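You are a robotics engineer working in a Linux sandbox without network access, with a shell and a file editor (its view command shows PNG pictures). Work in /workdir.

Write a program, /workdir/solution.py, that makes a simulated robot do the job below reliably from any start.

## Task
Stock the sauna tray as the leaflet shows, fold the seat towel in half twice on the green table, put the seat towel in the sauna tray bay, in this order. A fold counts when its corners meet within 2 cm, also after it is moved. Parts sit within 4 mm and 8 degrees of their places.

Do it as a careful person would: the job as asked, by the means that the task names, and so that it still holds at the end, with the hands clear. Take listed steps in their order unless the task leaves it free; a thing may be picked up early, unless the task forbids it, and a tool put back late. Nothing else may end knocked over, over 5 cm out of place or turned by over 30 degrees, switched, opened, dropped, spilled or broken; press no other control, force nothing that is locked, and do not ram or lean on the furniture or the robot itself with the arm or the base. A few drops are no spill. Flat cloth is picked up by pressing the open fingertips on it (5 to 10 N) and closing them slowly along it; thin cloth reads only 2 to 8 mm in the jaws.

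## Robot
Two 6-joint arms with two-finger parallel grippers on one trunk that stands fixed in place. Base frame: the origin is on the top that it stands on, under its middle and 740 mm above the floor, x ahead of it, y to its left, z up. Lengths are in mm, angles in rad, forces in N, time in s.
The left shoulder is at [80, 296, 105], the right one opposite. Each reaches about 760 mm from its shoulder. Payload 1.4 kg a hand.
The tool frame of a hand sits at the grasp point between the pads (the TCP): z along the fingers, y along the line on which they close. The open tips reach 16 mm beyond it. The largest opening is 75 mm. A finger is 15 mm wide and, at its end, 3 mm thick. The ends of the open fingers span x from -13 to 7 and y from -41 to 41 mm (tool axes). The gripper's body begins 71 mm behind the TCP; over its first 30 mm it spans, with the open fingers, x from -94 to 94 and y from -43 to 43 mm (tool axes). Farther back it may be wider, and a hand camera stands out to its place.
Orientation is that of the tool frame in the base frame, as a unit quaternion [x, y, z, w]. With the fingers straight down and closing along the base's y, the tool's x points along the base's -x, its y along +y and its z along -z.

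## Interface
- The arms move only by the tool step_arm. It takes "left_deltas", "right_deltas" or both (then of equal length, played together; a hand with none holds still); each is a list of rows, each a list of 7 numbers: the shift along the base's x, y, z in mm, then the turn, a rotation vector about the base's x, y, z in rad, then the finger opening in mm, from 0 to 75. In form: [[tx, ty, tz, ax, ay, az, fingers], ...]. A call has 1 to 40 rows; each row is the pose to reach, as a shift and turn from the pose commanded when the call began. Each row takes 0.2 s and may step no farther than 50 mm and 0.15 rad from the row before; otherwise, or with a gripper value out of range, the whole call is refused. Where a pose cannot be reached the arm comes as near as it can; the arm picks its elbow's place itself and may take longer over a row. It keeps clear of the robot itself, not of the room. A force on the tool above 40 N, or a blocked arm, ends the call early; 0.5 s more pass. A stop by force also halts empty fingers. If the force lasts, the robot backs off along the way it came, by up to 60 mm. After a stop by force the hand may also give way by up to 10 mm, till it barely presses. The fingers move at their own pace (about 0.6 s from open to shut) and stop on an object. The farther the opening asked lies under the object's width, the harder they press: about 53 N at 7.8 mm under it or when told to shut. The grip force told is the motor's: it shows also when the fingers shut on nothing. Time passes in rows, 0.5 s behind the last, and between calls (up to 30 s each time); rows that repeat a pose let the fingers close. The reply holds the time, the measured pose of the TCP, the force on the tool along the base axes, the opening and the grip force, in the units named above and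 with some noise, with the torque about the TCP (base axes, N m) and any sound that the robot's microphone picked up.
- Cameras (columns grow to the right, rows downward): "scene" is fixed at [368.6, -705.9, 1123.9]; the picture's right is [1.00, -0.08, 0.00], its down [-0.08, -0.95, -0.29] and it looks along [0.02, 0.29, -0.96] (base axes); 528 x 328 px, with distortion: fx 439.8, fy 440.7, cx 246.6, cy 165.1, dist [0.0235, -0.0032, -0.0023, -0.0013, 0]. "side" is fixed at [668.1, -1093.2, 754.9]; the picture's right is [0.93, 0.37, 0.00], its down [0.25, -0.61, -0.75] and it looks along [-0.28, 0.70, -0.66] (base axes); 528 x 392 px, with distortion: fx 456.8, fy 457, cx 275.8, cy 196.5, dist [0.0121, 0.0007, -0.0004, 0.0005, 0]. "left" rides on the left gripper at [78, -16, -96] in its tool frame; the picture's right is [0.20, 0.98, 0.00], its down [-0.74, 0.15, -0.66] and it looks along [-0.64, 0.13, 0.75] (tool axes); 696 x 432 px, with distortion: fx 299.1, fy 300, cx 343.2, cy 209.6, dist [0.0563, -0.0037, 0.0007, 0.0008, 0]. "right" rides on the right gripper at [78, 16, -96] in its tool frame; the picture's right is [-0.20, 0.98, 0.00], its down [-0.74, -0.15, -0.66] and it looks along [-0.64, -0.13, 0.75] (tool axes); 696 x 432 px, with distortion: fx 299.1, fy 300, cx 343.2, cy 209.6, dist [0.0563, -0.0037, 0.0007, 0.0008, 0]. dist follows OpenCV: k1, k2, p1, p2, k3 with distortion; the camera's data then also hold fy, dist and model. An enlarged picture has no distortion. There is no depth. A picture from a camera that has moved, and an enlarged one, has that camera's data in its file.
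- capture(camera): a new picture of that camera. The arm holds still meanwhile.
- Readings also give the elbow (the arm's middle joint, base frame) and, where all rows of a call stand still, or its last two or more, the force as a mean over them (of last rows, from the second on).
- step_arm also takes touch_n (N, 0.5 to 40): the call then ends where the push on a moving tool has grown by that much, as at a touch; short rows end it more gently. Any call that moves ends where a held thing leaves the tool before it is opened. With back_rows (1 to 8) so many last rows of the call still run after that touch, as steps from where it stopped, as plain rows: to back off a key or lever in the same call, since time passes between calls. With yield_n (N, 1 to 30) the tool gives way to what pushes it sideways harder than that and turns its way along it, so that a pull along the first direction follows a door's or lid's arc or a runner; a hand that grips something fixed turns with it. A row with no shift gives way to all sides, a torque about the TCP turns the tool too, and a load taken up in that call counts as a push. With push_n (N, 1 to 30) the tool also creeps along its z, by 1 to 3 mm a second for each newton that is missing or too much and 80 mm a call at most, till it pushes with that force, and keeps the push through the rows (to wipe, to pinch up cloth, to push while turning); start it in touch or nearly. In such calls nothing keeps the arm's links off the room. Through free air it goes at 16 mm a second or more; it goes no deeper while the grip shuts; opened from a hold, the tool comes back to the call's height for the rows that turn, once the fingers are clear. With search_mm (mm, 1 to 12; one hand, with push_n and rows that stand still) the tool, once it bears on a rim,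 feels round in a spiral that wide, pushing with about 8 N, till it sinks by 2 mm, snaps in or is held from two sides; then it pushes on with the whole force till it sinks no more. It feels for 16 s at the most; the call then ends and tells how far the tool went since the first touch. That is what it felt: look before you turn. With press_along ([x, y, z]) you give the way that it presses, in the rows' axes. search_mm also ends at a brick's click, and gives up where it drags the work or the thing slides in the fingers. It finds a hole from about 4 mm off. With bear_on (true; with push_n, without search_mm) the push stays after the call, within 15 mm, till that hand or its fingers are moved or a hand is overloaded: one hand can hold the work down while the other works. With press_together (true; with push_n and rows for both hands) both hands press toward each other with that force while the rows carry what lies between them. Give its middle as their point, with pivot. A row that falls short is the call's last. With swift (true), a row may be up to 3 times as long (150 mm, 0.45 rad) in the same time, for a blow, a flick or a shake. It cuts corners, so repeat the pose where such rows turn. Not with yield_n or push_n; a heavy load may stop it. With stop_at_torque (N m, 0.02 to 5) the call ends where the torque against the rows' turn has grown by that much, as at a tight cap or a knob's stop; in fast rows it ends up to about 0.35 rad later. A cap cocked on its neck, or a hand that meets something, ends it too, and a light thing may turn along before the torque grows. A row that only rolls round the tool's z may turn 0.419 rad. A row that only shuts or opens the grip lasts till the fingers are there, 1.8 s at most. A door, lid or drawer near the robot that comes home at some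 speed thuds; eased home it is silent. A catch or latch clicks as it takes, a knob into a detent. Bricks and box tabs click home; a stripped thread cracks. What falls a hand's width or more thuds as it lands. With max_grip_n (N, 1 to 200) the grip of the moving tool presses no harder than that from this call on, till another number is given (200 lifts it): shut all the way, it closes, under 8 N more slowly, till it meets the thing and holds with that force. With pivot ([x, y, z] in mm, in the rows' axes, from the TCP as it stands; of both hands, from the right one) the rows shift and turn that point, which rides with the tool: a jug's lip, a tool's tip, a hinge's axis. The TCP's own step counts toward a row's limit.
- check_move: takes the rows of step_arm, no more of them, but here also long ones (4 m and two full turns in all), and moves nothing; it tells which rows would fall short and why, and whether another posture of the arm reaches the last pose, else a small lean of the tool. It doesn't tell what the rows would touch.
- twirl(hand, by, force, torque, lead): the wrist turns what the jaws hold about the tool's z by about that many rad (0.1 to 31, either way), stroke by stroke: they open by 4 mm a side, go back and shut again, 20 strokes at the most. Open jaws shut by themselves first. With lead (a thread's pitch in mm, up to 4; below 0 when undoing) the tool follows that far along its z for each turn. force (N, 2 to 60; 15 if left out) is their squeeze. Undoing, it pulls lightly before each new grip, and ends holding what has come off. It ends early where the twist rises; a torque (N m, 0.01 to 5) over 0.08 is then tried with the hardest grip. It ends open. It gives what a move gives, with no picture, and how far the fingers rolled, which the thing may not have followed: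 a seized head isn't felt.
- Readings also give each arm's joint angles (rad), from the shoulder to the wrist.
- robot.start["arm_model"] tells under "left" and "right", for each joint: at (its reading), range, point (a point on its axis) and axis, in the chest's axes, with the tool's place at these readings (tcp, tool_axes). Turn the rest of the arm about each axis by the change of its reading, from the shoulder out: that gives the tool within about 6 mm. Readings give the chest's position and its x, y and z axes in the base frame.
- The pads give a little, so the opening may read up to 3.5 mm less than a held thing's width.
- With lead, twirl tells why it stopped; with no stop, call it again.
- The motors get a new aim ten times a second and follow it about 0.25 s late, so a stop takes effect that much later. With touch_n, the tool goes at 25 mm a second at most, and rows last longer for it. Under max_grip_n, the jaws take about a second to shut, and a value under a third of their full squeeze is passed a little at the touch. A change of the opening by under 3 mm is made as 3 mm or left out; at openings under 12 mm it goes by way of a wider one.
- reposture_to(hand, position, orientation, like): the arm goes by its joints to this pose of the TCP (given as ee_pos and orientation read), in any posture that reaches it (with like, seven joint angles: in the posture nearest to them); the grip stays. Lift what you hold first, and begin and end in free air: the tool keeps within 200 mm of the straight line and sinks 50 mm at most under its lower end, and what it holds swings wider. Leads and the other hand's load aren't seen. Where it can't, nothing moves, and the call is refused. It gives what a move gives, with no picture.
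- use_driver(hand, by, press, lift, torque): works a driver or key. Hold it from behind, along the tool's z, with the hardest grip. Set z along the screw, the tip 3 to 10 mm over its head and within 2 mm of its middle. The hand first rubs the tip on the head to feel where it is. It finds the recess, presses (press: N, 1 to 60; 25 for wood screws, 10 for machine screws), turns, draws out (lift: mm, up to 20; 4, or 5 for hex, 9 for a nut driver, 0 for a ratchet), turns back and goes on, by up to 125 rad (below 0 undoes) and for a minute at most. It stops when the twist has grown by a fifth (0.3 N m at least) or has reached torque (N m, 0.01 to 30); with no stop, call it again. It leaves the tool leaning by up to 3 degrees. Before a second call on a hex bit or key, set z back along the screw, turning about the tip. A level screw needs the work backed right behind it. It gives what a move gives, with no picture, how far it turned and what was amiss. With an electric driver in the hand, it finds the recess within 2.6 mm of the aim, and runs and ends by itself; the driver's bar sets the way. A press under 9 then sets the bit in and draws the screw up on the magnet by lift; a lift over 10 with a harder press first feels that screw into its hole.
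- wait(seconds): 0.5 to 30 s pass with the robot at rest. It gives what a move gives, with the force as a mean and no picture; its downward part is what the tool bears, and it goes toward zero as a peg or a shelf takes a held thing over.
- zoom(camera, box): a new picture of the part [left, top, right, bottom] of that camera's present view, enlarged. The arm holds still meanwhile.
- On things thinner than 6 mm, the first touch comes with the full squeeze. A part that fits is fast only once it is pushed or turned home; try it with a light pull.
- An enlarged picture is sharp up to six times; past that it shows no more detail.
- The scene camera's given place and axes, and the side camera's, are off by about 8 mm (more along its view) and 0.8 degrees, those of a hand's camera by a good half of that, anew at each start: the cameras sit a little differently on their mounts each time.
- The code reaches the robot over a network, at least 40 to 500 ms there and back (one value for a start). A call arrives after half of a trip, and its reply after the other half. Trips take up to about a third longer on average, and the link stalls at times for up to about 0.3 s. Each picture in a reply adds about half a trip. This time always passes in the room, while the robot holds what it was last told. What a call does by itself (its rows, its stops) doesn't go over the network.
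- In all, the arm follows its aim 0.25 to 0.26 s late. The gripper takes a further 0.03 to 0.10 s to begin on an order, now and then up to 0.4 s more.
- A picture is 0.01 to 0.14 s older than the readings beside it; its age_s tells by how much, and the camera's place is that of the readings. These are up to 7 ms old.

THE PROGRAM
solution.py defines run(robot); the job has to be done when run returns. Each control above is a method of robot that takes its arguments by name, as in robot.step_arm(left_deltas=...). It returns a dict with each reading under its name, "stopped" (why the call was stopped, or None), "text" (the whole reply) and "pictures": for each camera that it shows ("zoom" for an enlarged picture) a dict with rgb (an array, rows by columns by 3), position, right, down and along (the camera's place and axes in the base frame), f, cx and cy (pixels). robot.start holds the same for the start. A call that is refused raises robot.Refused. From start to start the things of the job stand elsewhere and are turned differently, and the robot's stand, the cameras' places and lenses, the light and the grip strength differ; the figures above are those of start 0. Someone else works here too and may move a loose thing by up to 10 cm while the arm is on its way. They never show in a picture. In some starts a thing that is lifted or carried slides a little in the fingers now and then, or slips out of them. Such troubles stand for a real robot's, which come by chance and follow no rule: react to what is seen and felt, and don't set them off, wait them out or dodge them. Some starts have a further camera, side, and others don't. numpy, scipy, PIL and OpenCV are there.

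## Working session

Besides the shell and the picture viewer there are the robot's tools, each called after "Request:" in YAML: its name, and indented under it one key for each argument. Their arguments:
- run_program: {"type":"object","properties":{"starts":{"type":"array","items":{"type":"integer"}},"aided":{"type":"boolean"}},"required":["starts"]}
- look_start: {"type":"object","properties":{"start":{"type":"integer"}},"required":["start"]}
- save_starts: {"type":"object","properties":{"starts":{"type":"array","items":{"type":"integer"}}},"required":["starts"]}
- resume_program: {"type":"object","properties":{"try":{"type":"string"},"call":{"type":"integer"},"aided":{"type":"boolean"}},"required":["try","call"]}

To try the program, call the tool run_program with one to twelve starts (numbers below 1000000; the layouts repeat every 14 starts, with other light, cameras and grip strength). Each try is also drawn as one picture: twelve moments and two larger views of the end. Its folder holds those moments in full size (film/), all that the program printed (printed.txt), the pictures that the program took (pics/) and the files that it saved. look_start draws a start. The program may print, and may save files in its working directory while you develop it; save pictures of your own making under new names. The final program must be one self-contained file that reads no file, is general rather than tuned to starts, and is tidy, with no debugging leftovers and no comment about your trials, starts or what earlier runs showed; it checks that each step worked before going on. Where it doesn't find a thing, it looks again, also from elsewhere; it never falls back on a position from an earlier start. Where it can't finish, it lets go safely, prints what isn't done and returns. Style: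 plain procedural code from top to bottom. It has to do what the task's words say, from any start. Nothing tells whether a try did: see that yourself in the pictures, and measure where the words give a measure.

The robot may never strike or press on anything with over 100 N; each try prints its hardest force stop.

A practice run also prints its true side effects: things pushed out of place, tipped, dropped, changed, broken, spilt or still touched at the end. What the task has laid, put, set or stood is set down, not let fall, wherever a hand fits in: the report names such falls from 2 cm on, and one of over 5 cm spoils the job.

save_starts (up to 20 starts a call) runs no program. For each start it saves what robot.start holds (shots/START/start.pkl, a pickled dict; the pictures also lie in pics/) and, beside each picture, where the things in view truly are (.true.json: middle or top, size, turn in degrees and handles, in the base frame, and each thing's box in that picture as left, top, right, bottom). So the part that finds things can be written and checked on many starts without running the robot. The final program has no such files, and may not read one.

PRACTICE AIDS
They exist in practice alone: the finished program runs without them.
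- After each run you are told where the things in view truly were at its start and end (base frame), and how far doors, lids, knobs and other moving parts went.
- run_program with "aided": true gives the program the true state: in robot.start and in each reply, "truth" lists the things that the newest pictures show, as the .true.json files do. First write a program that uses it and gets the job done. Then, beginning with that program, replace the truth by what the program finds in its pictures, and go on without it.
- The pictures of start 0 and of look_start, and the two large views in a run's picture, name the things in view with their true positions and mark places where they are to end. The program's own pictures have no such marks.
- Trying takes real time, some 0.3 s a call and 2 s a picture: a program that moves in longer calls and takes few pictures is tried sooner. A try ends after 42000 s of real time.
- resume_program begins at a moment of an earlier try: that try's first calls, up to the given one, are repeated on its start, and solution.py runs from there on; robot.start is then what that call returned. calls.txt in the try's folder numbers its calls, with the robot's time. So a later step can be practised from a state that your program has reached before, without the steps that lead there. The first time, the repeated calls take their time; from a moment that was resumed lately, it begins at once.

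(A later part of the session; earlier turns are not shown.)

```bash
cd /workdir && cat dev/src/10_geometry.py dev/src/15_body.py dev/src/40_arms.py dev/src/50_planning.py
```

```text
"""Stock the sauna tray, fold the seat towel in half twice and lay it in the tray's bay.

Lengths are in mm, angles in rad. A pose is a 4 x 4 matrix; most helpers also take stacks of them.
"""
from types import SimpleNamespace

import cv2
import numpy as np
from numpy.linalg import inv, norm
from scipy.optimize import least_squares
from scipy.spatial.transform import Rotation


# ---------------------------------------------------------------- poses

def turn(axis, angle):
    """A rotation about x, y or z (axis 0, 1 or 2)."""
    angle = np.asarray(angle, float)
    i, j = (axis + 1) % 3, (axis + 2) % 3
    T = np.zeros(angle.shape + (4, 4))
    T[..., axis, axis] = T[..., 3, 3] = 1
    T[..., i, i] = T[..., j, j] = np.cos(angle)
    T[..., j, i] = np.sin(angle)
    T[..., i, j] = -np.sin(angle)
    return T


def shift(x, y, z):
    point = np.stack(np.broadcast_arrays(x, y, z), -1)
    T = np.tile(np.eye(4), point.shape[:-1] + (1, 1))
    T[..., :3, 3] = point
    return T


def to_pose(vector):
    """The pose for a shift and a rotation vector."""
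    vector = np.asarray(vector, float)
    T = shift(vector[..., 0], vector[..., 1], vector[..., 2])
    T[..., :3, :3] = Rotation.from_rotvec(vector[..., 3:].reshape(-1, 3)).as_matrix().reshape(T[..., :3, :3].shape)
    return T


def to_vector(T):
    rotation = Rotation.from_matrix(T[..., :3, :3].reshape(-1, 3, 3)).as_rotvec()
    return np.concatenate([T[..., :3, 3], rotation.reshape(T.shape[:-2] + (3,))], -1)


def apply(T, points):
    return points @ np.swapaxes(T[..., :3, :3], -1, -2) + T[..., None, :3, 3]


def unit(vector):
    return vector / np.maximum(norm(vector, axis=-1, keepdims=True), 1e-9)


def heading(vector):
    return np.arctan2(vector[..., 1], vector[..., 0])


def grid(*axes):
    """Every combination of the given values, one in a row."""
    return np.stack(np.meshgrid(*axes, indexing="ij"), -1).reshape(-1, len(axes)).astype(float)


def blend(start, end, steps):
    """Poses on the straight line from start to end, both included."""
    share = np.linspace(0, 1, steps + 1)[:, None]
    poses = to_pose(share * to_vector(inv(start) @ end))
    return start @ poses


# ---------------------------------------------------------------- the arms

SIDE = {"left": -1.0, "right": 1.0}
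OTHER = {"left": "right", "right": "left"}
JOINT_LOW = np.array([-2.583, -1.536, 0.5, -1.536, 0.1, -2.059])
JOINT_HIGH = np.array([3.019, 2.059, 3.054, 1.536, 3.04, 2.059])
UPPER_ARM, FOREARM, WRIST_DROP, TOOL_OFFSET = 264.0, (245.0, 60.0), 74.0, (44.0, 166.3)
DOWN = turn(1, np.pi)


def arm_foot(hand):
    return np.array([60.0, -300.0 * SIDE[hand], 105.0])


def links(hand, q):
    """The poses of upper arm, forearm, wrist and tool for the joint angles q."""
    side = SIDE[hand]
    upper = shift(*arm_foot(hand)) @ turn(2, side * q[..., 0]) @ shift(20, 0, 0) @ turn(1, q[..., 1])
    fore = upper @ shift(0, 0, UPPER_ARM) @ turn(1, q[..., 2] - np.pi / 2)
    wrist = fore @ shift(FOREARM[0], 0, FOREARM[1]) @ turn(1, q[..., 3] - np.pi / 2)
    tool = wrist @ shift(0, 0, -WRIST_DROP) @ turn(0, side * (np.pi / 2 - q[..., 4])) @ turn(2, -side * q[..., 5])
    return upper, fore, wrist, tool @ shift(-TOOL_OFFSET[0], 0, -TOOL_OFFSET[1]) @ DOWN


def inverse_kinematics(hand, T):
    """The elbow-up joint angles for a tool pose; NaN where it is out of reach."""
    side = SIDE[hand]
    wrist = T[..., :3, :] @ np.array([-TOOL_OFFSET[0], 0, -TOOL_OFFSET[1], 1]) - arm_foot(hand)
    yaw = heading(wrist)
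    M = turn(2, -yaw) @ T @ DOWN
    pitch = np.arctan2(M[..., 0, 2], M[..., 2, 2])
    sway = np.arcsin(np.clip(M[..., 1, 2], -1, 1))
    roll = np.arctan2(M[..., 1, 0], M[..., 1, 1])
    out = norm(wrist[..., :2], axis=-1) - 20 + WRIST_DROP * np.sin(pitch)
    up = wrist[..., 2] + WRIST_DROP * np.cos(pitch)
    fore = norm(FOREARM)
    cosine = (out ** 2 + up ** 2 - UPPER_ARM ** 2 - fore ** 2) / (2 * UPPER_ARM * fore)
    bend = np.arccos(np.where(abs(cosine) < 1, cosine, np.nan))
    shoulder = np.arctan2(out, up) - np.arctan2(fore * np.sin(bend), UPPER_ARM + fore * np.cos(bend))
    elbow = bend + np.arctan2(FOREARM[1], FOREARM[0])
    return np.stack([side * yaw, shoulder, elbow, pitch - shoulder - elbow + np.pi,
                     np.pi / 2 + side * sway, -side * roll], -1)


def joint_room(q, count=6):
    """How far the first so many joints stay from their limits."""
    return np.nan_to_num(np.minimum(q - JOINT_LOW, JOINT_HIGH - q)[..., :count].min(-1), nan=-1.0)


def tool_at(point, yaw, tilt, roll=0.0):
    """Fingers down at a point, tipped forward by tilt towards the heading yaw, then rolled."""
    point = np.asarray(point, float)
    place = shift(point[..., 0], point[..., 1], point[..., 2])
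    return place @ turn(2, yaw) @ turn(1, -np.asarray(tilt)) @ turn(2, roll) @ DOWN


def spheres(start, end, count):
    """Rows of centre and radius along a line."""
    return np.linspace(start, end, count, dtype=float)


def moved(T, balls):
    centres = apply(T, balls[:, :3])
    return np.concatenate([centres, np.broadcast_to(balls[:, 3:], centres.shape[:-1] + (1,))], -1)


def hand_spheres(hand, opening):
    """The convex pieces of a hand in its tool frame, each as rows of centre and radius."""
    slices = [(14, -8, 2, 3), (4, -16, 3, 3), (-8, -27, 5, 4), (-22, -39, 7, 4), (-38, -56, 10, 4), (-55, -82, 13, 4)]
    finger = [spheres((7 - r, opening / 2 + r, z, r), (back + r, opening / 2 + r, z, r), n) for z, back, r, n in slices]
    fingers = [np.vstack(rows) * [1, side, 1, 1] for side in (-1, 1) for rows in (finger[:4], finger[3:])]
    rail = np.c_[grid(np.linspace(-82, -7, 4), np.linspace(-31, 31, 4), [-82]), np.full(16, 15)]
    motor = np.vstack([spheres((-44, 0, -112, 32), (-44, 0, -170, 38), 4), spheres((-80, -14, -108, 17), (-80, 14, -108, 17), 2)])
    camera = np.array([[86, 17 * SIDE[hand], -110, 20.0]])
    return fingers + [rail, motor, camera, spheres((-10, 0, -125, 8), (75, 14 * SIDE[hand], -122, 8), 7)]


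# Upper arm, forearm and wrist in their own frames, and the foot that they stand on.
LINK_SPHERES = [np.vstack([[0, 0, 0, 54], np.c_[grid([0], [-14, 14], np.linspace(38, UPPER_ARM, 7)), np.full(14, 33)]]),
                np.vstack([spheres((0, 0, 0, 45), (60, 0, 60, 42), 3), spheres((100, 0, 60, 38), (245, 0, 60, 40), 5)]),
                np.vstack([spheres((0, 0, 0, 40), (65, 0, -WRIST_DROP, 40), 4), [[25, 0, -WRIST_DROP, 38]]])]
FOOT_SPHERES = spheres((0, 0, -75, 55), (0, 0, 0, 55), 3)


# ---------------------------------------------------------------- the real arms and their cameras

class Trouble(Exception):
    """A step did not work."""


# An arm's errors: offsets of its six joints, a shift of its foot, and shift and turn of its camera on the mount.
ERROR_SPREAD = np.r_[[0.012] * 3, [0.04] * 3, [4] * 3, 4, 4, 7, [0.008] * 3]
MID_POSTURE = np.array([-0.2, 0.07, 1.73, 1.34, 1.57, -0.2])


def foot_shift(hand, errors):
    """The foot's shift, reckoned so that the joints' offsets leave the tool in place in the middle of its reach."""
    drift = links(hand, MID_POSTURE + errors[:6])[3] - links(hand, MID_POSTURE)[3]
    return shift(*errors[6:9] - drift[:3, 3])


def true_links(job, hand, q):
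    errors = job.arms[hand].errors
    return foot_shift(hand, errors) @ np.array(links(hand, q + errors[:6]))


def joints_for(job, hand, T):
    """The joint readings at which the tool truly has this pose."""
    errors = job.arms[hand].errors
    return inverse_kinematics(hand, inv(foot_shift(hand, errors)) @ T) - errors[:6]


def joints_now(job, hand):
    return np.delete(job.reading[hand + "_joint angles"], 2)


def tool_now(job, hand):
    return true_links(job, hand, joints_now(job, hand))[3]


def mount(job, hand):
    return job.arms[hand].mount @ to_pose(job.arms[hand].errors[9:])


def gap(job, hand):
    return job.reading[hand + "_finger_gap"]


def holding(job):
    """Whether the right hand's opening still fits the part that it took."""
    return job.load is not None and job.load.width - 6 < gap(job, "right") < job.load.width + 3


def body_now(job, hand):
    """The convex pieces of an arm as it stands."""
    *arm, tool = true_links(job, hand, joints_now(job, hand))
    pieces = [moved(T, balls) for T, balls in zip(arm, LINK_SPHERES)] + [moved(shift(*arm_foot(hand)), FOOT_SPHERES)]
    return [moved(tool, balls) for balls in hand_spheres(hand, gap(job, hand))] + pieces


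def play(job, paths, openings=None, **options):
    """Run paths of joint readings, one row for each posture. Gives why they were stopped, if they were."""
    count = len(next(iter(paths.values())))
    for first in range(0, count, 20):
        rows = {}
        for hand, path in paths.items():
            start, poses = links(hand, joints_now(job, hand))[3], links(hand, path[first:first + 20])[3]
            fingers = np.broadcast_to((openings or {}).get(hand, job.arms[hand].opening), count)[first:first + 20]
            rows[hand] = np.c_[poses[:, :3, 3] - start[:3, 3], to_vector(poses @ inv(start))[:, 3:], fingers]
            job.arms[hand].opening = fingers[-1]
        lead = int(max(max(norm(row[0, :3]) / 48, norm(row[0, 3:6]) / 0.14) for row in rows.values()))
        ramp = np.c_[np.outer(np.arange(1, lead + 1) / (lead + 1), np.ones(6)), np.ones(lead)]
        deltas = {hand + "_deltas": np.vstack([ramp * row[0], row]).tolist() for hand, row in rows.items()}
        job.reading = job.robot.step_arm(**deltas, **options)
        if job.load and not holding(job):
            raise Trouble(f"the {job.load.name} slipped in the fingers")
        if job.reading["stopped"]:
            return job.reading["stopped"]
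    return None


def paced(paths, step):
    """The paths in as many even rows as it takes for no tool to go faster than step in a row."""
    length = 0
    for hand, path in paths.items():
        poses = links(hand, path)[3]
        moves = to_vector(inv(poses[:-1]) @ poses[1:])
        turns = np.maximum(norm(moves[:, 3:], axis=1), 0.7 * abs(np.diff(path, axis=0)).max(1))
        length = np.maximum(length, np.maximum(norm(moves[:, :3], axis=1), 320 * turns) + 1e-6)
    along = np.r_[0, np.cumsum(length)]
    at = np.linspace(0, along[-1], int(along[-1] / step) + 2)[1:]
    return {hand: np.stack([np.interp(at, along, joint) for joint in path.T], 1) for hand, path in paths.items()}


def reachable(job, hand, poses):
    """The joint path through these tool poses."""
    path = joints_for(job, hand, poses)
    if np.maximum(joint_room(path), joint_room(path + [0, 0, 0.2, 0, 0, 0])).min() < -0.02:
        raise Trouble(f"the {hand} hand can't reach along its way")
    return path


def straight(job, hand, *goals):
    """The joint path that takes the tool along straight lines through these poses."""
    corners = [tool_now(job, hand), *goals]
    return reachable(job, hand, np.vstack([blend(a, b, 12) for a, b in zip(corners, corners[1:])]))


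def follow(job, paths, step=30, openings=None):
    """Go along joint paths on which nothing should be met."""
    stopped = play(job, paced(paths, step), openings)
    if stopped:
        raise Trouble(f"the arm {stopped.split(';')[0]}")
    for hand, path in paths.items():
        if norm((true_links(job, hand, path[-1])[3] - tool_now(job, hand))[:3, 3]) > 30:
            raise Trouble(f"the {hand} arm fell short of its goal")


def settle(job, hand, goal, tolerance=0.8, tries=4):
    """Make up for the joints' friction till the tool stands at the goal."""
    for _ in range(tries):
        error = to_vector(inv(goal) @ tool_now(job, hand))
        if max(norm(error[:3]), 80 * norm(error[3:])) < tolerance:
            break
        follow(job, {hand: straight(job, hand, goal)}, 15)


def set_fingers(job, hand, openings, **options):
    openings = np.atleast_1d(openings)
    return play(job, {hand: np.tile(joints_now(job, hand), (len(openings), 1))}, {hand: openings}, **options)


def look(job, camera, points=None):
    """A view from a camera, enlarged on the points if there are any, with its true pose and the robot masked out."""
    if points is None:
        view = make_view(job.robot.capture(camera=camera)["pictures"][camera])
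    else:
        whole = job.cameras[camera]
        whole.pose = job.scene_pose if camera == "scene" else tool_now(job, camera) @ mount(job, camera)
        pixels = np.clip(project(whole, points), 0, whole.size)
        half = whole.size / 2 * np.clip((np.ptp(pixels, axis=0) / whole.size).max(), 1 / 6, 1)
        middle = np.clip((pixels.min(0) + pixels.max(0)) / 2, half, whole.size - half)
        box = np.clip(np.r_[middle - half, middle + half], 0, np.tile(whole.size, 2)).tolist()
        view = make_view(job.robot.zoom(camera=camera, box=box)["pictures"]["zoom"])
    view.pose = job.scene_pose if camera == "scene" else tool_now(job, camera) @ mount(job, camera)
    if points is not None:
        view.scale = view.lens[0, 0] / norm(np.mean(points, 0) - view.pose[:3, 3])
    directions = unit(grid(*[(-1, 0, 1)] * 3))
    for hand in SIDE:
        pieces = body_now(job, hand)
        for balls in pieces[:5] if hand == camera else pieces:
            margin = 1.5 if hand == camera else 10
            hide(view, (balls[:, None, :3] + (balls[:, None, 3:] + margin) * directions).reshape(-1, 3))
    return view


# ---------------------------------------------------------------- keeping clear

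def solid(pose, size, radius=0.0):
    """A box with rounded upright edges that stands on the pose."""
    return SimpleNamespace(inverse=inv(pose @ shift(0, 0, size[2] / 2)).astype(np.float32),
                           half=np.float32(size) / 2, radius=np.float32(radius))


def part_solid(name, pose):
    part = PARTS[name]
    return solid(pose, part.size, part.size[0] / 2 if part.round else 2)


def pocket_pose(job, name):
    return job.tray @ shift(*PARTS[name].pocket, TRAY_FLOOR)


def tray_solids(job):
    """The block with the pockets and the three walls of the bay."""
    width, depth, top = TRAY_SIZE
    wall, block = (width - BAY_SIZE[0]) / 2, depth / 2 + BAY_MIDDLE[1] - BAY_SIZE[1] / 2
    boxes = [(0, (block - depth) / 2, width, block), (0, (depth - wall) / 2, width, wall),
             ((width - wall) / 2, 0, wall, depth), ((wall - width) / 2, 0, wall, depth)]
    return [solid(job.tray @ shift(x, y, 0), (*size, top)) for x, y, *size in boxes]


def ground(job, points):
    """The height of table, bay or pocket block under the points."""
    flat = (points[..., :2] - job.tray[:2, 3]) @ job.tray[:2, :2]
    in_bay = (abs(flat - BAY_MIDDLE) < np.array(BAY_SIZE) / 2).all(-1)
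    return np.where(in_bay, TRAY_FLOOR, TRAY_SIZE[2] * (abs(flat) < np.array(TRAY_SIZE[:2]) / 2).all(-1))


def solids_but(job, *names):
    """The room, the tray, the towel and the parts, without the named ones. A lost part may be in its pocket."""
    lying = [name for name in PARTS if not job.load or name != job.load.name]
    things = {name: part_solid(name, job.poses.get(name, pocket_pose(job, name))) for name in lying}
    things.update(job.fixtures, towel=job.towel)
    return [thing for name, thing in things.items() if thing and name not in names] + tray_solids(job)


def distance(balls, solids):
    """How far each set of spheres stays from the solids."""
    centres = balls[..., :3].reshape(-1, 3).astype(np.float32)
    nearest = np.full(len(centres), 200, np.float32)
    for thing in solids:
        x, y, z = abs(thing.inverse[:3, :3] @ centres.T + thing.inverse[:3, 3:]) - thing.half[:, None]
        x, y = x + thing.radius, y + thing.radius
        flat = np.sqrt(np.maximum(x, 0) ** 2 + np.maximum(y, 0) ** 2) + np.minimum(np.maximum(x, y), 0) - thing.radius
        outside = np.sqrt(np.maximum(flat, 0) ** 2 + np.maximum(z, 0) ** 2)
        nearest = np.minimum(nearest, outside + np.minimum(np.maximum(flat, z), 0))
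    return (nearest.reshape(balls.shape[:-1]) - balls[..., 3]).min(-1)


def apart(balls, others):
    """How far each set of spheres stays from another."""
    a, b = balls[..., :3], others[..., :3]
    squares = (a ** 2).sum(-1)[..., None] + (b ** 2).sum(-1)[..., None, :] - 2 * a @ np.swapaxes(b, -1, -2)
    return (np.sqrt(np.maximum(squares, 0)) - balls[..., 3:] - others[..., None, :, 3]).min((-1, -2))


def own_clearance(job, hand, q, opening, solids, load=None):
    """How far the arm and its load (spheres in the tool's frame) stay from solids and itself; and all its spheres."""
    upper, fore, wrist, tool = true_links(job, hand, np.nan_to_num(q))
    fingers = moved(tool, np.vstack(hand_spheres(hand, opening) + ([] if load is None else [load])))
    base = moved(upper, LINK_SPHERES[0])
    arm = np.concatenate([fingers, moved(fore, LINK_SPHERES[1]), moved(wrist, LINK_SPHERES[2])], -2)
    return np.min([distance(arm, solids), 2 * distance(base[..., 1:, :], solids),
                   apart(fingers, base[..., LINK_SPHERES[0][:, 2] < 180, :]) - 2,
                   apart(fingers, moved(shift(*arm_foot(hand)), FOOT_SPHERES)) + 3,
                   400 * joint_room(q)], 0), np.concatenate([arm, base], -2)


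def clearance(job, hand, q, opening, solids, load=None):
    """How far the arm and its load stay from everything, in each posture."""
    room, whole = own_clearance(job, hand, q, opening, solids, load)
    floor = np.minimum(ground(job, whole[..., 0, :]), TRAY_FLOOR)
    other = np.vstack(body_now(job, OTHER[hand])[4:])[::2]
    return np.min([room, (whole[..., 2] - whole[..., 3]).min(-1) + 6 - floor, apart(whole[..., ::3, :], other) - 15], 0)


def stations(path):
    """Postures along a joint path, closer together near its ends, and about how far the tool has gone at each."""
    along = 350 * np.r_[0, np.cumsum(norm(np.diff(path, axis=0) * [1, 1, 1, 0.7, 0.7, 0.4], axis=1))] + np.linspace(0, 1, len(path))
    near = np.minimum([0, 4, 10, 19, 32], along[-1] * np.arange(5) / 26)
    at = np.r_[near, np.linspace(near[-1], along[-1] - near[-1], 22)[1:-1], along[-1] - near[::-1]]
    return np.c_[np.stack([np.interp(at, along, joint) for joint in path.T], 1), at]


def route(job, hand, start, goal, opening, solids, load=None):
    """A joint path that bends round whatever stands between two postures."""
    share = np.linspace(0, 1, 41)
    line = start + np.sin(share[:, None] * np.pi / 2) ** 2 * (goal - start)
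    bends = np.sin(np.pi * np.outer(share, [1, 2, 3]))
    ends = clearance(job, hand, line[[0, -1]], opening, solids, load)
    if ends[1] < -3:
        raise Trouble(f"no room for the {hand} arm at its goal")
    rng, best = np.random.default_rng(0), np.zeros((3, 6))
    for attempt, spread in enumerate([0, 0.06, 0.12, 0.08, 0.04, 0.03] + [0.3, 0.15, 0.08, 0.04] * 5):
        weights = best * rng.uniform(0.7, 1, (50 if spread else 1, 1, 1))
        weights += spread * rng.normal(size=weights.shape) * [[1], [0.5], [0.3]]
        weights[0] = best
        paths = np.array([stations(path) for path in line + bends @ weights])
        paths, gone = paths[..., :6], paths[..., 6]
        wanted = np.minimum(np.minimum(ends[0] + 0.25 * gone, ends[1] + 0.25 * (gone[:, -1:] - gone)), 28)
        room = clearance(job, hand, paths, opening, solids, load)
        lack = np.maximum(wanted - room, 0) + 3 * np.maximum(np.minimum(wanted, 8) - room, 0)
        tool = true_links(job, hand, paths)[3][..., :3, 3]
        risk = np.maximum(tool[..., 2] - 320, 0) / 10 + (0 if load is None else np.maximum(40 - on_table(job, tool), 0) / 5)
        i = ((lack ** 2 + risk ** 2).sum(1) + 300 * (weights ** 2).sum((1, 2))).argmin()
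        best, enough = weights[i], 25 if attempt == 0 else 6 if attempt == 25 else 16
        if (attempt == 0 or attempt % 4 == 1 < attempt) and (room[i] > np.minimum(wanted[i] - 4, enough)).all():
            if clearance(job, hand, paced({hand: paths[i]}, 8)[hand], opening, solids, load).min() > min(*ends, 8) - 2.5:
                return paths[i]
    raise Trouble(f"no free way for the {hand} arm")


def travel(job, hand, goal, opening=None, load=None):
    """Take the arm to a posture; an opening is made on the way."""
    wide = max(gap(job, hand), opening or 0)
    path = route(job, hand, joints_now(job, hand), goal, wide, solids_but(job), load)
    follow(job, {hand: path}, 33, None if opening is None else {hand: opening})


def viewpoints(job, hand, point, near, far, steep=False):
    """Postures, in no order, in which the hand is well clear and its camera sees a point past the fingers."""
    low, high = [-0.7, -0.6, -1.1, near, -0.3, -0.5], [0.7, 1.0, 1.1, far, 0.3, -0.2]
    if steep:
        low, high = [-0.7, -0.6, -1.9, near, -0.55, -0.45], [0.7, 1.2, 1.9, far, 0.55, -0.2]
    yaw, tilt, roll, reach, column, row = np.random.default_rng(1).uniform(low, high, (12000 if steep else 2500, 6)).T
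    tools = tool_at(np.zeros((len(yaw), 3)), heading(point - arm_foot(hand)) + yaw, tilt, roll)
    sight_line = reach[:, None] * unit(np.c_[column, row, np.ones(len(row))])
    tools[:, :3, 3] = point - apply(tools @ mount(job, hand), sight_line[:, None])[:, 0]
    q = joints_for(job, hand, tools)
    slope = ((tools @ mount(job, hand))[:, 2, 3] - point[2]) / reach
    usable = (joint_room(q) > 0.1) & (q[:, 1] > -0.6) & (tools[:, 2, 3] > 140)
    q = q[usable][np.argsort(-slope[usable])[:400 if steep else None]]
    room = clearance(job, hand, q, 75, solids_but(job))
    q = q[room > np.clip(room.max(initial=0) - 8, 10, 35)]
    if not len(q):
        raise Trouble(f"the {hand} camera can't get a view")
    return q


def nearest(postures, q):
    return postures[abs(postures - q).max(1).argmin()]
```

```bash
cd /workdir && cat dev/src/60_survey.py; cat dev/dry.py dev/t36.py dev/t37.py dev/load.py dev/looks.py
```

```text
# ---------------------------------------------------------------- finding things

PARKED = {"right": np.array([-2.3, -0.2, 1.4, 1.0, 1.57, 0.0]), "left": np.array([0.75, -0.85, 1.8, 1.3, 1.57, 0.0])}
HEADINGS = np.arange(24) * np.pi / 12


def level(pose):
    """The pose set upright on the table."""
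    return shift(pose[0, 3], pose[1, 3], 0) @ turn(2, heading(pose[:3, 0]))


def middle_of(thing, pose):
    return apply(pose, np.array([[0, 0, thing.size[2] / 2]]))[..., 0, :]


def around(thing, pose, margin):
    """The corners of a box that encloses the thing with a margin."""
    return apply(pose, grid([-1, 1], [-1, 1], [-1, 1]) * (thing.size / 2 + margin) + [0, 0, thing.size[2] / 2])


def resting_doubt(thing, pose, sideways, yaw):
    return doubt_about(pose, shift(*middle_of(thing, pose)), (sideways, sideways, 0.8), (0.006, 0.006, yaw))


def distinct(thing, poses, scores, spacing, count):
    """The best few of the poses that differ from one another by the spacing or more."""
    poses, chosen = poses[np.argsort(-scores)], []
    while len(poses) and len(chosen) < count:
        chosen.append(poses[0])
        poses = poses[norm(around(thing, poses, 0) - around(thing, poses[0], 0), axis=2).max(1) > spacing]
    return chosen


def merit(found):
    return found.colour + found.share


def hide_parts(job, view, behind=None):
    """Mask the known parts, or only those that stand nearer to the camera than the given pose."""
    covered = SimpleNamespace(**vars(view))
    covered.hidden = view.hidden.copy()
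    for name, pose in job.poses.items():
        if behind is None or norm((pose - view.pose)[:2, 3]) < norm((behind - view.pose)[:2, 3]) - 1:
            for piece in PARTS[name].pieces:
                hide(covered, apply(pose, piece))
    return covered


def find_tray(job):
    """The tray's pose as the scene camera sees it."""
    view = look(job, "scene")
    centre = unproject(view, cv2.minMaxLoc(cv2.GaussianBlur(likeness(view, "tray"), (0, 0), 20))[3], 0)
    x, y, yaw = grid(np.arange(-75, 76, 15), np.arange(-75, 76, 15), HEADINGS).T
    poses = shift(centre[0] + x, centre[1] + y, 0) @ turn(2, yaw)
    pose = poses[colour_scores(view, TRAY, poses, 3).argmax()]
    view = hide_parts(job, look(job, "scene", around(TRAY, pose, 40)))
    found = locate(view, TRAY, pose, doubt_about(pose, view.pose, 6, 0.012) + resting_doubt(TRAY, pose, 12, 0.08))
    if found.share < 0.55:
        raise Trouble("the tray is not to be seen")
    return found.pose


def note_room(job, view):
    """Add what the view shows of the table's top and of the wall at its edge."""
    green = cv2.morphologyEx(np.uint8((likeness(view, "table") > 0.6) & (view.hidden == 0)), cv2.MORPH_OPEN, np.ones((7, 7)))
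    wall = cv2.morphologyEx(np.uint8(likeness(view, "wall") > 0.7) & np.uint8(view.colour[..., 0] > 0.68), cv2.MORPH_OPEN, np.ones((3, 3)))
    pixels = np.argwhere(green - cv2.erode(green, None))[:, ::-1]
    points = unproject(view, pixels, 0)[:, :2]
    close = (norm(points, axis=1) < 1300) & (norm(points - view.pose[:2, 3], axis=1) < 2.5 * view.pose[2, 3])
    walled = cv2.dilate(wall, np.ones((15, 15)))[pixels[:, 1], pixels[:, 0]] > 0
    job.table = cv2.convexHull(np.vstack([job.table, points[close]]).astype(np.float32))[:, 0]
    job.wall_foot = np.vstack([job.wall_foot, points[close & walled & (norm(points, axis=1) < 850)]])
    if len(job.wall_foot) > 30:
        foot = np.unique(np.round(job.wall_foot / 5), axis=0) * 5
        a, b = foot[np.random.default_rng(0).integers(len(foot), size=(2, 200))]
        across = unit(b - a + 0.1)[:, ::-1] * [1, -1]
        near = abs(foot @ across.T - (a * across).sum(1)) < 10
        dx, dy, x, y = cv2.fitLine(np.float32(foot[near[:, near.sum(0).argmax()]]), cv2.DIST_L2, 0, 0.01, 0.01)[:, 0]
        along = np.array([dx, dy]) * np.sign(dx * y - dy * x)
        job.fixtures["wall"] = solid(shift(x, y, -100) @ turn(2, heading(along)) @ shift(0, 200, 0), (4000, 400, 2000))


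def on_table(job, points):
    """How far inside the table's known top the points lie."""
    outward = unit(np.roll(job.table, -1, 0) - job.table)[:, ::-1] * [1, -1]
    return ((job.table * outward).sum(1) - points[..., :2] @ outward.T).min(-1)


def find_leaflet(job, view):
    x, y, yaw = grid(np.arange(-200, 1100, 30), np.arange(-900, 900, 30), HEADINGS).T
    poses = shift(x, y, 0) @ turn(2, yaw) @ turn(0, LEAFLET_LEAN)
    white = sample(cv2.blur(likeness(view, "paper"), (25, 25)), project(view, middle_of(LEAFLET, poses))[:, None])[:, 0]
    facing = (unit(poses[:, :2, 3] - job.tray[:2, 3]) * unit(poses[:, :2, 1])).sum(1)
    poses = poses[(white > 0.3) & (on_table(job, poses[:, :2, 3]) > 0) & (facing > 0.3)]
    found = max((locate(view, LEAFLET, pose, resting_doubt(LEAFLET, pose, 15, 0.1))
                 for pose in distinct(LEAFLET, poses, colour_scores(view, LEAFLET, poses, 2), 60, 4)), key=merit, default=None)
    if not found or found.colour < 0.3:
        raise Trouble("the leaflet is not to be seen")
    job.leaflet = found.pose
    job.fixtures["leaflet"] = solid(found.pose @ shift(0, 40, -30), LEAFLET.size + [0, 80, 30])


def stances(part):
    """The ways in which a part can stand or lie with its middle over the origin."""
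    lying = [turn(0, np.pi / 2) @ turn(2, k * np.pi / 2) for k in range(1 if part.round else 4 // len(part.turns))]
    poses = [turn(2, HEADINGS[:24 // len(part.turns)])]
    for T in lying:
        poses.append(shift(0, 0, abs(T[2, :3]) @ part.size / 2) @ turn(2, HEADINGS) @ T @ shift(0, 0, -part.size[2] / 2))
    return np.vstack(poses)


def candidates(job, view, name, places):
    """Likely poses of a part at some of these places, and their scores."""
    part = PARTS[name]
    places = np.c_[places[:, :2], ground(job, places)]
    others = [part_solid(other, pose) for other, pose in job.poses.items() if other != name] + list(job.fixtures.values())
    places = places[distance(np.c_[places + [0, 0, 9], np.zeros(len(places))][:, None], others) > 8]
    alike = np.max([likeness(view, list(COLOURS)[int(i)]) for i in set(part.skin[:, 7])], 0) * (1 - view.hidden)
    poses = (shift(*places.T)[:, None] @ stances(part)).reshape(-1, 4, 4)
    poses = poses[sample(cv2.blur(alike, (3, 3)), project(view, middle_of(part, poses))[:, None])[:, 0] > 0.4]
    poses = poses[np.argsort(-colour_scores(view, part, poses, 8))[:1200]]
    return poses, colour_scores(view, part, poses) + 0.05 * (poses[:, 2, 2] > 0.5)


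def places_round(point, reach, step):
    offsets = np.arange(-reach, reach + 1, step)
    return grid(point[0] + offsets, point[1] + offsets, [0])


def find_near(job, view, name, point, reach):
    """The best sighting of a part within reach of a point, or None."""
    part = PARTS[name]
    poses, scores = candidates(job, view, name, places_round(point, reach, 4 if reach < 30 else 8))
    sightings = [locate(view, part, pose, resting_doubt(part, pose, 3, 0.12)) for pose in distinct(part, poses, scores, 12, 4)]
    return max(sightings, key=merit, default=None)


def find_parts(job, camera):
    """Look all over the table for the parts whose places are not known; a doubtful sighting is kept as a hint."""
    places = places_round((400, -200), 650, 8)
    places = places[(on_table(job, places) > 0) & (norm(places - arm_foot("right"), axis=1) < 720)]
    whole = hide_parts(job, look(job, camera))
    places = places[norm(places - whole.pose[:3, 3], axis=1) < 2.2 * whole.pose[2, 3]]
    pixels = project(whole, places + [0, 0, 20])
    busy = sample(likeness(whole, "table") + whole.hidden, pixels[:, None], 1)[:, 0] < 0.3
    busy &= distance(np.c_[places + [0, 0, 20], np.zeros(len(places))][:, None], list(job.fixtures.values())) > 0
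    tile_size = whole.size / (4.5 if camera == "scene" else 2)
    tiles, views = np.floor(pixels / tile_size), []
    for tile in np.unique(tiles[busy], axis=0):
        if (tiles[busy] == tile).all(1).sum() > 3:
            view = look(job, camera, unproject(whole, (tile + grid([-0.3, 1.3], [-0.3, 1.3])) * tile_size, 20))
            hide(view, around(LEAFLET, job.leaflet, 5))
            views.append((view, places[(tiles == tile).all(1)]))
    for name in reversed(PARTS):
        if name in job.poses or not views:
            continue
        part, best, best_score = PARTS[name], None, 0
        poses, scores = map(np.concatenate, zip(*[candidates(job, view, name, spots) for view, spots in views]))
        for pose in distinct(part, poses, scores, 1.2 * part.size[2], 7):
            close = hide_parts(job, look(job, camera, around(part, pose, 30)), pose)
            found = find_near(job, close, name, middle_of(part, pose), 16)
            score = merit(found) - 0.12 * (ground(job, middle_of(part, found.pose)) > 0) if found else 0
            if score > best_score:
                best, best_score = found.pose, score
            if best_score > 1.18:
                break
        if best_score > 1.0:
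            job.poses[name] = best
        elif best_score > 0.7 and camera == "scene":
            job.hints.append(middle_of(part, best))


def towel_mask(job, view):
    """The pixels of the towel, the patch of beige and blue on the table that has the most blue in it; and of the table."""
    view = hide_parts(job, view)
    hide(view, around(TRAY, job.tray, 3))
    hide(view, around(LEAFLET, job.leaflet, 12))
    red, blue, light = cv2.split(view.colour)
    ground = unproject(view, np.dstack(np.meshgrid(*map(np.arange, view.size)))[::4, ::4], 0)
    inside = cv2.resize(np.float32(on_table(job, ground)), view.hidden.shape[::-1]) > 0
    green, usable = red + blue < 0.17 - 0.15 * np.minimum(light, 0), inside & (view.hidden == 0)
    cloth = ~green & (light > -0.85) & usable
    size = 2 * int(1.5 * view.scale) + 3
    count, labels = cv2.connectedComponents(cv2.morphologyEx(np.uint8(cloth), cv2.MORPH_OPEN, np.ones((size, size))))
    stripes = np.bincount(labels.ravel(), (np.clip(blue - red - 0.1, 0, 0.3) * (labels > 0)).ravel(), count)
    if stripes.max() < 30 * view.scale ** 2:
        raise Trouble("the towel is not to be seen")
    outlines = cv2.findContours(np.uint8(labels == stripes.argmax()), cv2.RETR_EXTERNAL, cv2.CHAIN_APPROX_NONE)[0]
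    return cv2.fillPoly(np.zeros_like(view.hidden), outlines, 1), np.uint8(green & usable)


def see_towel(job, camera):
    """An enlarged view of the towel, and its pixels in it."""
    view = look(job, camera)
    points = unproject(view, np.argwhere(towel_mask(job, view)[0])[:, ::-1], 0)
    view = look(job, camera, grid(*zip(points.min(0) - [70, 70, 0], points.max(0) + [70, 70, 0])))
    return view, towel_mask(job, view)[0]


def note_towel(job):
    """Note the heap of the towel as a thing to keep clear of."""
    view, mask = see_towel(job, "scene")
    points = unproject(view, np.argwhere(mask)[:, ::-1], 20)
    (x, y), size, degrees = cv2.minAreaRect(np.float32(points[:, :2]))
    job.towel = solid(shift(x, y, 0) @ turn(2, np.radians(degrees)), (size[0] - 15, size[1] - 15, 50), min(size) / 2 - 8)


def fit_arm(job, hand, sightings, tray_spread):
    """Fit the arm's errors, and the tray's place within its spread, to the hand camera's sightings of the tray."""
    q, seen, weights = (np.array(column) for column in zip(*sightings))
    arm, spread = job.arms[hand], np.r_[ERROR_SPREAD, tray_spread]

    def misfit(x):
        arm.errors, (dx, dy, yaw) = np.split(x * spread, [15])
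        tray = job.tray @ shift(dx, dy, 0) @ turn(2, yaw)
        off = (weights @ to_vector(inv(tray) @ true_links(job, hand, q)[3] @ mount(job, hand) @ seen)[..., None])[..., 0]
        return np.r_[(off / (1 + (off ** 2).sum(1, keepdims=True) / 20) ** 0.25).ravel(), x]

    result = least_squares(misfit, np.zeros(18))
    good = norm(misfit(result.x)[:-18].reshape(-1, 6), axis=1) < 4.5
    dx, dy, yaw = result.x[15:] * tray_spread
    return job.tray @ shift(dx, dy, 0) @ turn(2, yaw), good.sum()


def tour(job, hand, postures, count):
    """Stop in turn at so many of the postures, as unlike each other as can be."""
    chosen = [nearest(postures, joints_now(job, hand))]
    while len(chosen) < count:
        chosen.append(postures[norm(postures[:, None] - chosen, axis=2).min(1).argmax()])
    while chosen:
        travel(job, hand, chosen.pop(norm(chosen - joints_now(job, hand), axis=1).argmin()), 75)
        yield joints_now(job, hand)


def calibrate(job):
    """Learn where the right hand truly is by looking at the tray from many sides. Gives the tray's pose that fits best."""
    sightings, tray, good = [], job.tray, 0
    for q in tour(job, "right", viewpoints(job, "right", apply(job.tray, np.array([[0, -50, 30]]))[0], 280, 420), 9):
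        view = hide_parts(job, look(job, "right", around(TRAY, tray, 60)))
        found = locate(view, TRAY, tray, doubt_about(tray, view.pose, *((12, 0.055) if good < 4 else (6, 0.015))))
        if found.share > 0.55:
            doubt = 4 * inv(found.information + 1e-6 * np.eye(6)) + doubt_about(tray, view.pose, 0.7, 0.002)
            sightings.append((q, inv(view.pose) @ found.pose, inv(np.linalg.cholesky(doubt))))
            tray, good = fit_arm(job, "right", sightings, np.array([15, 15, 0.015]))
    if good < 6:
        raise Trouble("the right camera's views of the tray do not agree")
    return tray


def landmarks(view):
    """The rays, in the camera's frame, of the picture's distinctive points, and what each looks like."""
    free = 1 - cv2.dilate(view.hidden, np.ones((25, 25)))
    keys, looks = cv2.SIFT_create(contrastThreshold=0.015).detectAndCompute(np.uint8(view.rgb.mean(2)), free)
    if len(keys) < 2:
        return np.zeros((2, 3)), np.zeros((2, 128))
    flat = (np.array([key.pt for key in keys]) - view.lens[:2, 2]) / view.lens.diagonal()[:2]
    return unit(np.c_[flat, np.ones(len(flat))]), np.sqrt(looks / looks.sum(1, keepdims=True))


def match_arms(job, shots):
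    """Fit the left arm's errors so that rays to the same landmark meet. A shot is a hand, its joints and landmarks."""
    pairs = []
    for i, j in zip(*np.triu_indices(len(shots), 1)):
        (rays, looks), (other_rays, other_looks) = shots[i][2], shots[j][2]
        unlike = 2 - 2 * looks @ other_looks.T
        best, (first, second) = unlike.argmin(1), np.sort(unlike, 1)[:, :2].T
        sure = (first < 0.6 * second) & (unlike.argmin(0)[best] == np.arange(len(best)))
        pairs.append(np.c_[np.tile([i, j], (len(best), 1)), rays, other_rays[best]][sure])
    pairs, right = np.vstack(pairs), job.arms["right"].errors
    which, rays = pairs[:, :2].astype(int), pairs[:, 2:].reshape(-1, 2, 3, 1)

    def misses(x):
        job.arms["left"].errors, job.arms["right"].errors = x[:15] * ERROR_SPREAD, right + 0.15 * x[15:] * ERROR_SPREAD
        cameras = np.array([true_links(job, hand, q)[3] @ mount(job, hand) for hand, q, _ in shots])[which]
        turned = (cameras[..., :3, :3] @ rays)[..., 0]
        normals = np.cross(unit(np.diff(cameras[..., :3, 3], axis=1)), turned)
        return (normals[:, 0] * turned[:, 1]).sum(1) / np.sqrt((normals ** 2).sum((1, 2)) + 1e-3)

    def misfit(x, scale):
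        off = misses(x) / scale
        return np.r_[np.sign(off) * np.sqrt(np.log1p(off ** 2) / 2), x]

    x = np.zeros(30)
    for scale in (0.05, 0.015, 0.004):
        x = least_squares(misfit, x, args=(scale,), max_nfev=15).x
    across = np.array([hand for hand, *_ in shots])[which]
    agreeing = (abs(misses(x)) < 0.006)[across[:, 0] != across[:, 1]]
    return agreeing.sum() > max(80, 0.4 * len(agreeing))


def calibrate_left(job, point):
    """Learn where the left hand truly is from what both cameras see round a point."""
    shots = []
    for reach in (380, 450):
        for hand, count in (("right", 4), ("left", 7)):
            for q in tour(job, hand, viewpoints(job, hand, point, reach - 100, reach + 100, True), count):
                shots.append((hand, q, landmarks(look(job, hand))))
            park(job, hand)
        if match_arms(job, shots):
            return
    raise Trouble("the two hand cameras do not agree")


def shift_world(job, change):
    """Correct all that the scene camera has found by the same small move."""
    job.tray, job.leaflet, job.scene_pose = change @ [job.tray, job.leaflet, job.scene_pose]
    job.poses = {name: change @ pose for name, pose in job.poses.items()}
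    job.table, job.wall_foot = (points @ change[:2, :2].T + change[:2, 3] for points in (job.table, job.wall_foot))
    for name, thing in dict(job.fixtures, towel=job.towel).items():
        if name not in ("trunk", "mast"):
            thing.inverse = np.float32(thing.inverse @ inv(change))


def survey(job):
    """Find tray, room and parts with the scene camera; the tray then serves to correct that camera's pose."""
    seen = find_tray(job)
    job.tray = level(seen)
    job.scene_pose = job.tray @ inv(seen) @ job.scene_pose
    job.table, job.wall_foot = np.zeros((0, 2)), np.zeros((0, 2))
    view = look(job, "scene")
    note_room(job, view)
    find_leaflet(job, view)
    find_parts(job, "scene")
    note_towel(job)


def begin(robot):
    job = SimpleNamespace(robot=robot, reading=robot.start, arms={}, cameras={}, poses={}, fixtures={},
                          stocked=[], barred=[], hints=[], load=None, towel=None, rng=np.random.default_rng(0))
    for camera in ("scene", *SIDE):
        job.cameras[camera] = make_view(robot.capture(camera=camera)["pictures"][camera])
    job.scene_pose = job.cameras["scene"].pose
    for hand in SIDE:
        given = inv(links(hand, joints_now(job, hand))[3]) @ job.cameras[hand].pose
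        job.arms[hand] = SimpleNamespace(errors=np.zeros(15), mount=given, opening=75.0)
    job.fixtures.update(trunk=solid(np.eye(4), (110, 110, 110), 55), mast=solid(np.eye(4), (60, 60, 2000), 30))
    return job


def rise(job, hand):
    """Lift the hand straight out of the things on the table, tipping it forward to reach that high."""
    tool = tool_now(job, hand)
    outward = turn(2, heading(tool[:3, 3] - arm_foot(hand)))
    lifted = outward @ turn(1, -0.9) @ inv(outward) @ tool
    lifted[:3, 3] = tool[:3, 3] + [0, 0, 150]
    follow(job, {hand: straight(job, hand, lifted)})
# kinematic stand-in for the robot: no pictures, arms go where told
exec(open('/workdir/dev/load.py').read())
def dry(job,verbose=True):
    G=globals()
    def play(job,paths,openings=None,**o):
        job.reading=dict(job.reading); b={h:np.vstack(body_now(job,h))[None,::2] for h in SIDE}; rs=[]
        for h,p in paths.items():
            op=np.broadcast_to((openings or {}).get(h,job.arms[h].opening),len(p))[-1]; job.arms[h].opening=op
            r,w=own_clearance(job,h,p,max(op,4),solids_but(job,'towel')); b[h]=w[:,::2]
            q=p[-1]
            if 'push_n' in o and len(set(np.round(p[:,0],6)))==1: q=joints_for(job,h,shift(0,0,min(0,24-true_links(job,h,q)[3][2,3]))@true_links(job,h,q)[3])
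            job.reading[h+'_joint angles']=np.insert(q,2,0); job.reading[h+'_finger_gap']=op or job.dry_gap; job.reading[h+'_grasp_force']=55
            T=tool_now(job,h); rs.append('%s %s lean %.0f room %.0f'%(h[0],T[:3,3].round(),np.degrees(np.arccos(-T[2,2])),r.min()))
        if verbose: print(len(p),' | '.join(rs),'pair %.0f'%apart(b['left'],b['right']).min())
    G['play']=play; job.dry_gap=4.3
def rect(T,sx,sy,layers):
    c=apply(T,np.array([[0,-sy/2,0],[sx,-sy/2,0],[sx,sy/2,0],[0,sy/2,0.]])); 
    P=np.vstack([np.linspace(a,b,int(norm(b-a)/2),endpoint=False) for a,b in zip(c,np.roll(c,-1,0))]); P[:,2]=5*layers
    return np.c_[P,np.ones(len(P))]
exec(open('/workdir/dev/dry.py').read())
import copy
base=Replay('042_start2').job(412)
def glide(job, goals, step=22):
    paths, bodies = {}, {hand: np.vstack(body_now(job, hand))[None, ::2] for hand in SIDE}; out=[]
    for hand, poses in goals.items():
        corners = [tool_now(job, hand), *poses]
        paths[hand] = within_reach(job, hand, np.vstack([blend(a, b, 8) for a, b in zip(corners, corners[1:])]))
        room, body = own_clearance(job, hand, paths[hand], 10, solids_but(job, "towel")); bodies[hand]=body[:,::2]
        out.append(hand[0]+str(room.reshape(-1,9).min(1).round().astype(int))+' lean'+str(np.degrees(np.arccos(-true_links(job,hand,np.nan_to_num(paths[hand]))[3][8::9,2,2])).astype(int)))
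    print('  ',*out,'pair',apart(bodies['left'],bodies['right']).reshape(-1,9).min(1).round().astype(int))
    follow(job,paths,step)
def towel_outline(job,hand,layers=1):
    if all(holds_cloth(job,h) for h in SIDE): return rect(job.desk@shift(150,150,0)@turn(2,-np.pi/2),170,195,2) if layers==2 else rect(job.desk@shift(55,0,0),190,335,1)
    return rect(job.desk@shift(55,0,0),192,335,layers) if layers==2 else rect(job.desk@shift(30,0,0),230,335,1)
V=len(sys.argv)>1
for d in [(160,-145,.3),(175,-150,.3),(175,-165,.4),(185,-130,.4)]:
    job=copy.copy(base); job.arms=copy.deepcopy(base.arms); dry(job,V); job.desk=shift(*d[:2],0)@turn(2,d[2]); print(d)
    try:
        e=towel_outline(job,'left'); c={h:corner_towards(job,e,-1,-SIDE[h]) for h in SIDE}; job.dry_gap=2.3
        fold(job,c,390,{h:d[2]-SIDE[h]*np.array([0.3,0.15,0]) for h in SIDE},job.desk@shift(55,0,0)); print('second'); job.dry_gap=4.3
        second_fold(job)
    except Trouble as e: print(e)
exec(open('/workdir/dev/load.py').read())
ims=[]
for run,n in (('043_start2',422),('044_start2',422),('044_start2',445),('042_start2',405)):
    v=Replay(run).view(n); red,blue,light=cv2.split(v.colour)
    f=lambda a,lo,hi: cv2.applyColorMap(np.uint8(np.clip((a-lo)/(hi-lo),0,1)*255),cv2.COLORMAP_TURBO)
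    ims+=[bgr(v),f(red,-.2,.6),f(red+blue,-.2,.6),f(light,-1.6,1.6)]
mont(ims,4,440,'/workdir/tmp/m.png',['']*16)
import glob,pickle,sys,json,time
sys.path.insert(0,'/workdir/dev')
for _f in sorted(glob.glob('/workdir/dev/src/*.py')): exec(compile(open(_f).read(),_f,'exec'))
from mont import mont
np.set_printoptions(precision=2,suppress=True,linewidth=170)
NAMES={'pumice stone':'pumice stone','nail brush':'nail brush','soap':'tar soap bar','sand timer':'sauna sand timer','tar bottle':'tar shampoo bottle','birch bottle':'birch scent bottle','honey bottle':'sauna honey bottle','lotion bottle':'lotion bottle'}
TRUE_TRAY=shift(502,-502,0)@turn(2,-np.pi/4)
def true_pose(t):
    return shift(*t['centre'])@turn(2,np.radians(t['yaw']))@turn(0,-np.radians(t['tilt']))@shift(0,0,-t['size'][2]/2)
def bgr(v): return np.clip(v.rgb[:,:,::-1],0,255).astype(np.uint8).copy()
def dots(im,u,c=(0,0,255),r=1):
    for p in np.reshape(u,(-1,2)):
        if abs(p).max()<5000: cv2.circle(im,(int(p[0]*16),int(p[1]*16)),r*12,c,-1,cv2.LINE_AA,4)
def pic(r): return list(r['pictures'].values())[0]
DATA=sorted(glob.glob('/workdir/runs/009_*/log.pkl'))
def truth_job(s):
    S=pickle.load(open(f'/workdir/shots/{s}/start.pkl','rb'));tr={}
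    for f in glob.glob(f'/workdir/shots/{s}/**/*.true.json',recursive=True):
        d=json.load(open(f));tr.update({t['name']:t for t in (d if isinstance(d,list) else d['things'])})
    job=SimpleNamespace(reading=S,arms={},poses={},fixtures={},tray=TRUE_TRAY,rng=np.random.default_rng(0),truth=tr)
    for h in SIDE: job.arms[h]=SimpleNamespace(errors=np.zeros(15),mount=inv(links(h,joints_now(job,h))[3])@make_view(S['pictures'][h]).pose,opening=75.)
    job.fixtures.update(trunk=solid(np.eye(4),(110,110,110),55),mast=solid(np.eye(4),(60,60,2000),30))
    job.fixtures['wall']=solid(shift(332,332,-100)@turn(2,-np.pi/4)@shift(0,200,0),(4000,400,2000))
    lf=tr.get('leaflet',{'centre':[730,-230],'yaw':-45});job.leaflet=shift(*lf['centre'][:2],0)@turn(2,np.radians(lf['yaw']))@shift(0,-96.5,0)@turn(0,LEAFLET_LEAN)
    job.fixtures['leaflet']=solid(job.leaflet@shift(0,40,-30),LEAFLET.size+[0,80,30])
    job.stocked=[];job.barred=[];job.hints=[];job.load=None;job.towel=solid(shift(*tr['seat towel']['centre'][:2],0),(190,190,55),95)
    job.table=apply(shift(375,-191,0)@turn(2,-np.pi/4),np.array([[-640,-340,0],[640,-340,0],[640,340,0],[-640,340,0.]]))[:,:2]
    for n in PARTS:
        if NAMES[n] in tr: job.poses[n]=true_pose(tr[NAMES[n]])
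    return job
class Replay:
    """Gives the recorded replies of a try in order."""
    class Refused(Exception): pass
    def __init__(s,folder,at=0):
        s.folder='/workdir/runs/'+folder; s.rec=pickle.load(open(s.folder+'/rec.pkl','rb')); s.start=s.rec['start']; s.i=at
        s.files={int(f.split('/')[-1].split('_')[0]):f for f in glob.glob(s.folder+'/pics/*.png')}
        mine=[i+1 for i,c in enumerate(s.rec['calls']) if c[2]['pictures']]
        s.file=dict(zip(mine,[s.files[k] for k in sorted(s.files) if k>0][-len(mine):]))
        s.looks={e[1]:e for e in s.rec['events'] if e[0]=='look'}
    def reply(s,n):
        r=dict(s.rec['calls'][n-1][2]); r['pictures']={c:dict(p,rgb=cv2.imread(s.file[n])[:,:,::-1]) for c,p in r['pictures'].items()}
        return r
    def __getattr__(s,name):
        def call(**kw):
            s.i+=1
            if s.i>len(s.rec['calls']) or s.rec['calls'][s.i-1][0]!=name: raise EOFError((s.i,name))
            return s.reply(s.i)
        return call
    def view(s,n):
        v=make_view(pic(s.reply(n))); e=s.looks[n]; v.pose=e[3]; v.scale=e[4]; v.call=n; v.camera=e[2]
        v.hidden=np.unpackbits(e[5])[:v.hidden.size].reshape(v.hidden.shape); return v
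    def truth(s,n): return {t['name']:t for t in s.rec['calls'][n-1][2].get('truth') or []}
    def job(s,n):
        """The job as last saved at or before call n, with the readings of call n."""
        key=[k for k in s.rec['states'] if k[0]<=n][-1]
        job=SimpleNamespace(**pickle.loads(s.rec['states'][key])); job.robot=s; s.i=n
        job.reading=([s.start]+[c[2] for c in s.rec['calls'][:n] if 'left_ee_pos' in c[2]])[-1]
        k=min(s.file); job.cameras={c:make_view(pic(s.reply(i+k))) for i,c in enumerate(('scene','left','right'))}
        return job
    def overlay(s,n):
        v=s.view(n); im=bgr(v)
        for e in s.rec['events']:
            if e[0]=='locate' and e[1]==n:
                th={'tray':TRAY,'leaflet':LEAFLET,**PARTS}[e[2]]
                dots(im,project(v,apply(e[3],outline(v,th,e[3])[::3,:3])),(255,255,0))
                dots(im,project(v,apply(e[5].pose,outline(v,th,e[5].pose)[:,:3])),(0,0,255))
            if e[0]=='tray' and e[1]==n: dots(im,project(v,apply(e[2],TRAY.edges[:,:3])),(0,255,0))
        cv2.drawContours(im,cv2.findContours(v.hidden,cv2.RETR_LIST,cv2.CHAIN_APPROX_NONE)[0],-1,(255,0,255),1)
        return im
def draw_solids(im,v,job):
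    for t in solids_but(job):
        P=project(v,apply(inv(t.inverse),grid([-1,1],[-1,1],[-1,1])*np.minimum(t.half,[900,900,3000])))
        if t.half[2]>500: P=project(v,apply(inv(t.inverse),grid([-1,1],[-1,1],[0,1])*[min(t.half[0],600),t.half[1],100]-[0,0,inv(t.inverse)[2,3]]))
        cv2.polylines(im,[cv2.convexHull(np.int32(np.clip(P,-3000,3000)))],True,(0,255,255),1)
    cv2.polylines(im,[np.int32(project(v,np.c_[job.table,np.zeros(len(job.table))]))],True,(255,128,0),1)
    return im
# looks.py run cols width first last [camera]: montage of overlays with true towel corners
exec(open('/workdir/dev/load.py').read())
R=Replay(sys.argv[1]);a,b=int(sys.argv[4]),int(sys.argv[5])
ns=[n for n,e in R.looks.items() if a<=n<=b and (len(sys.argv)<7 or e[2] in sys.argv[6])]
ims=[]
for n in ns:
    v=R.view(n); im=bgr(v); t=R.truth(n).get('seat towel')
    for e in R.rec['events']:
        if e[1]==n and e[0]=='outline':
            dots(im,project(v,e[2][e[2][:,3]>.5,:3][::2]),(0,255,255)); dots(im,project(v,e[2][e[2][:,3]<=.5,:3][::2]),(255,0,255))
        if e[1]==n and e[0]=='corner':
            c=e[2]; P=project(v,np.vstack([c.point,c.point+c.edges*c.runs[:,None]])).astype(int)
            for k in (1,2): cv2.line(im,tuple(P[0].tolist()),tuple(P[k].tolist()),(0,255,0) if c.square else (255,255,255),1)
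    if t and 'own_corners' in t:
        for i,p in enumerate(project(v,np.array(t['own_corners']))):
            if abs(p).max()<3000: dots(im,p,(0,0,255),3); cv2.putText(im,str(i),(int(p[0])+4,int(p[1])-4),0,.6,(0,0,255),2)
    ims.append(im)
mont(ims,int(sys.argv[2]),int(sys.argv[3]),'/workdir/tmp/m.png',['%d %s'%(n,R.looks[n][2]) for n in ns])
```

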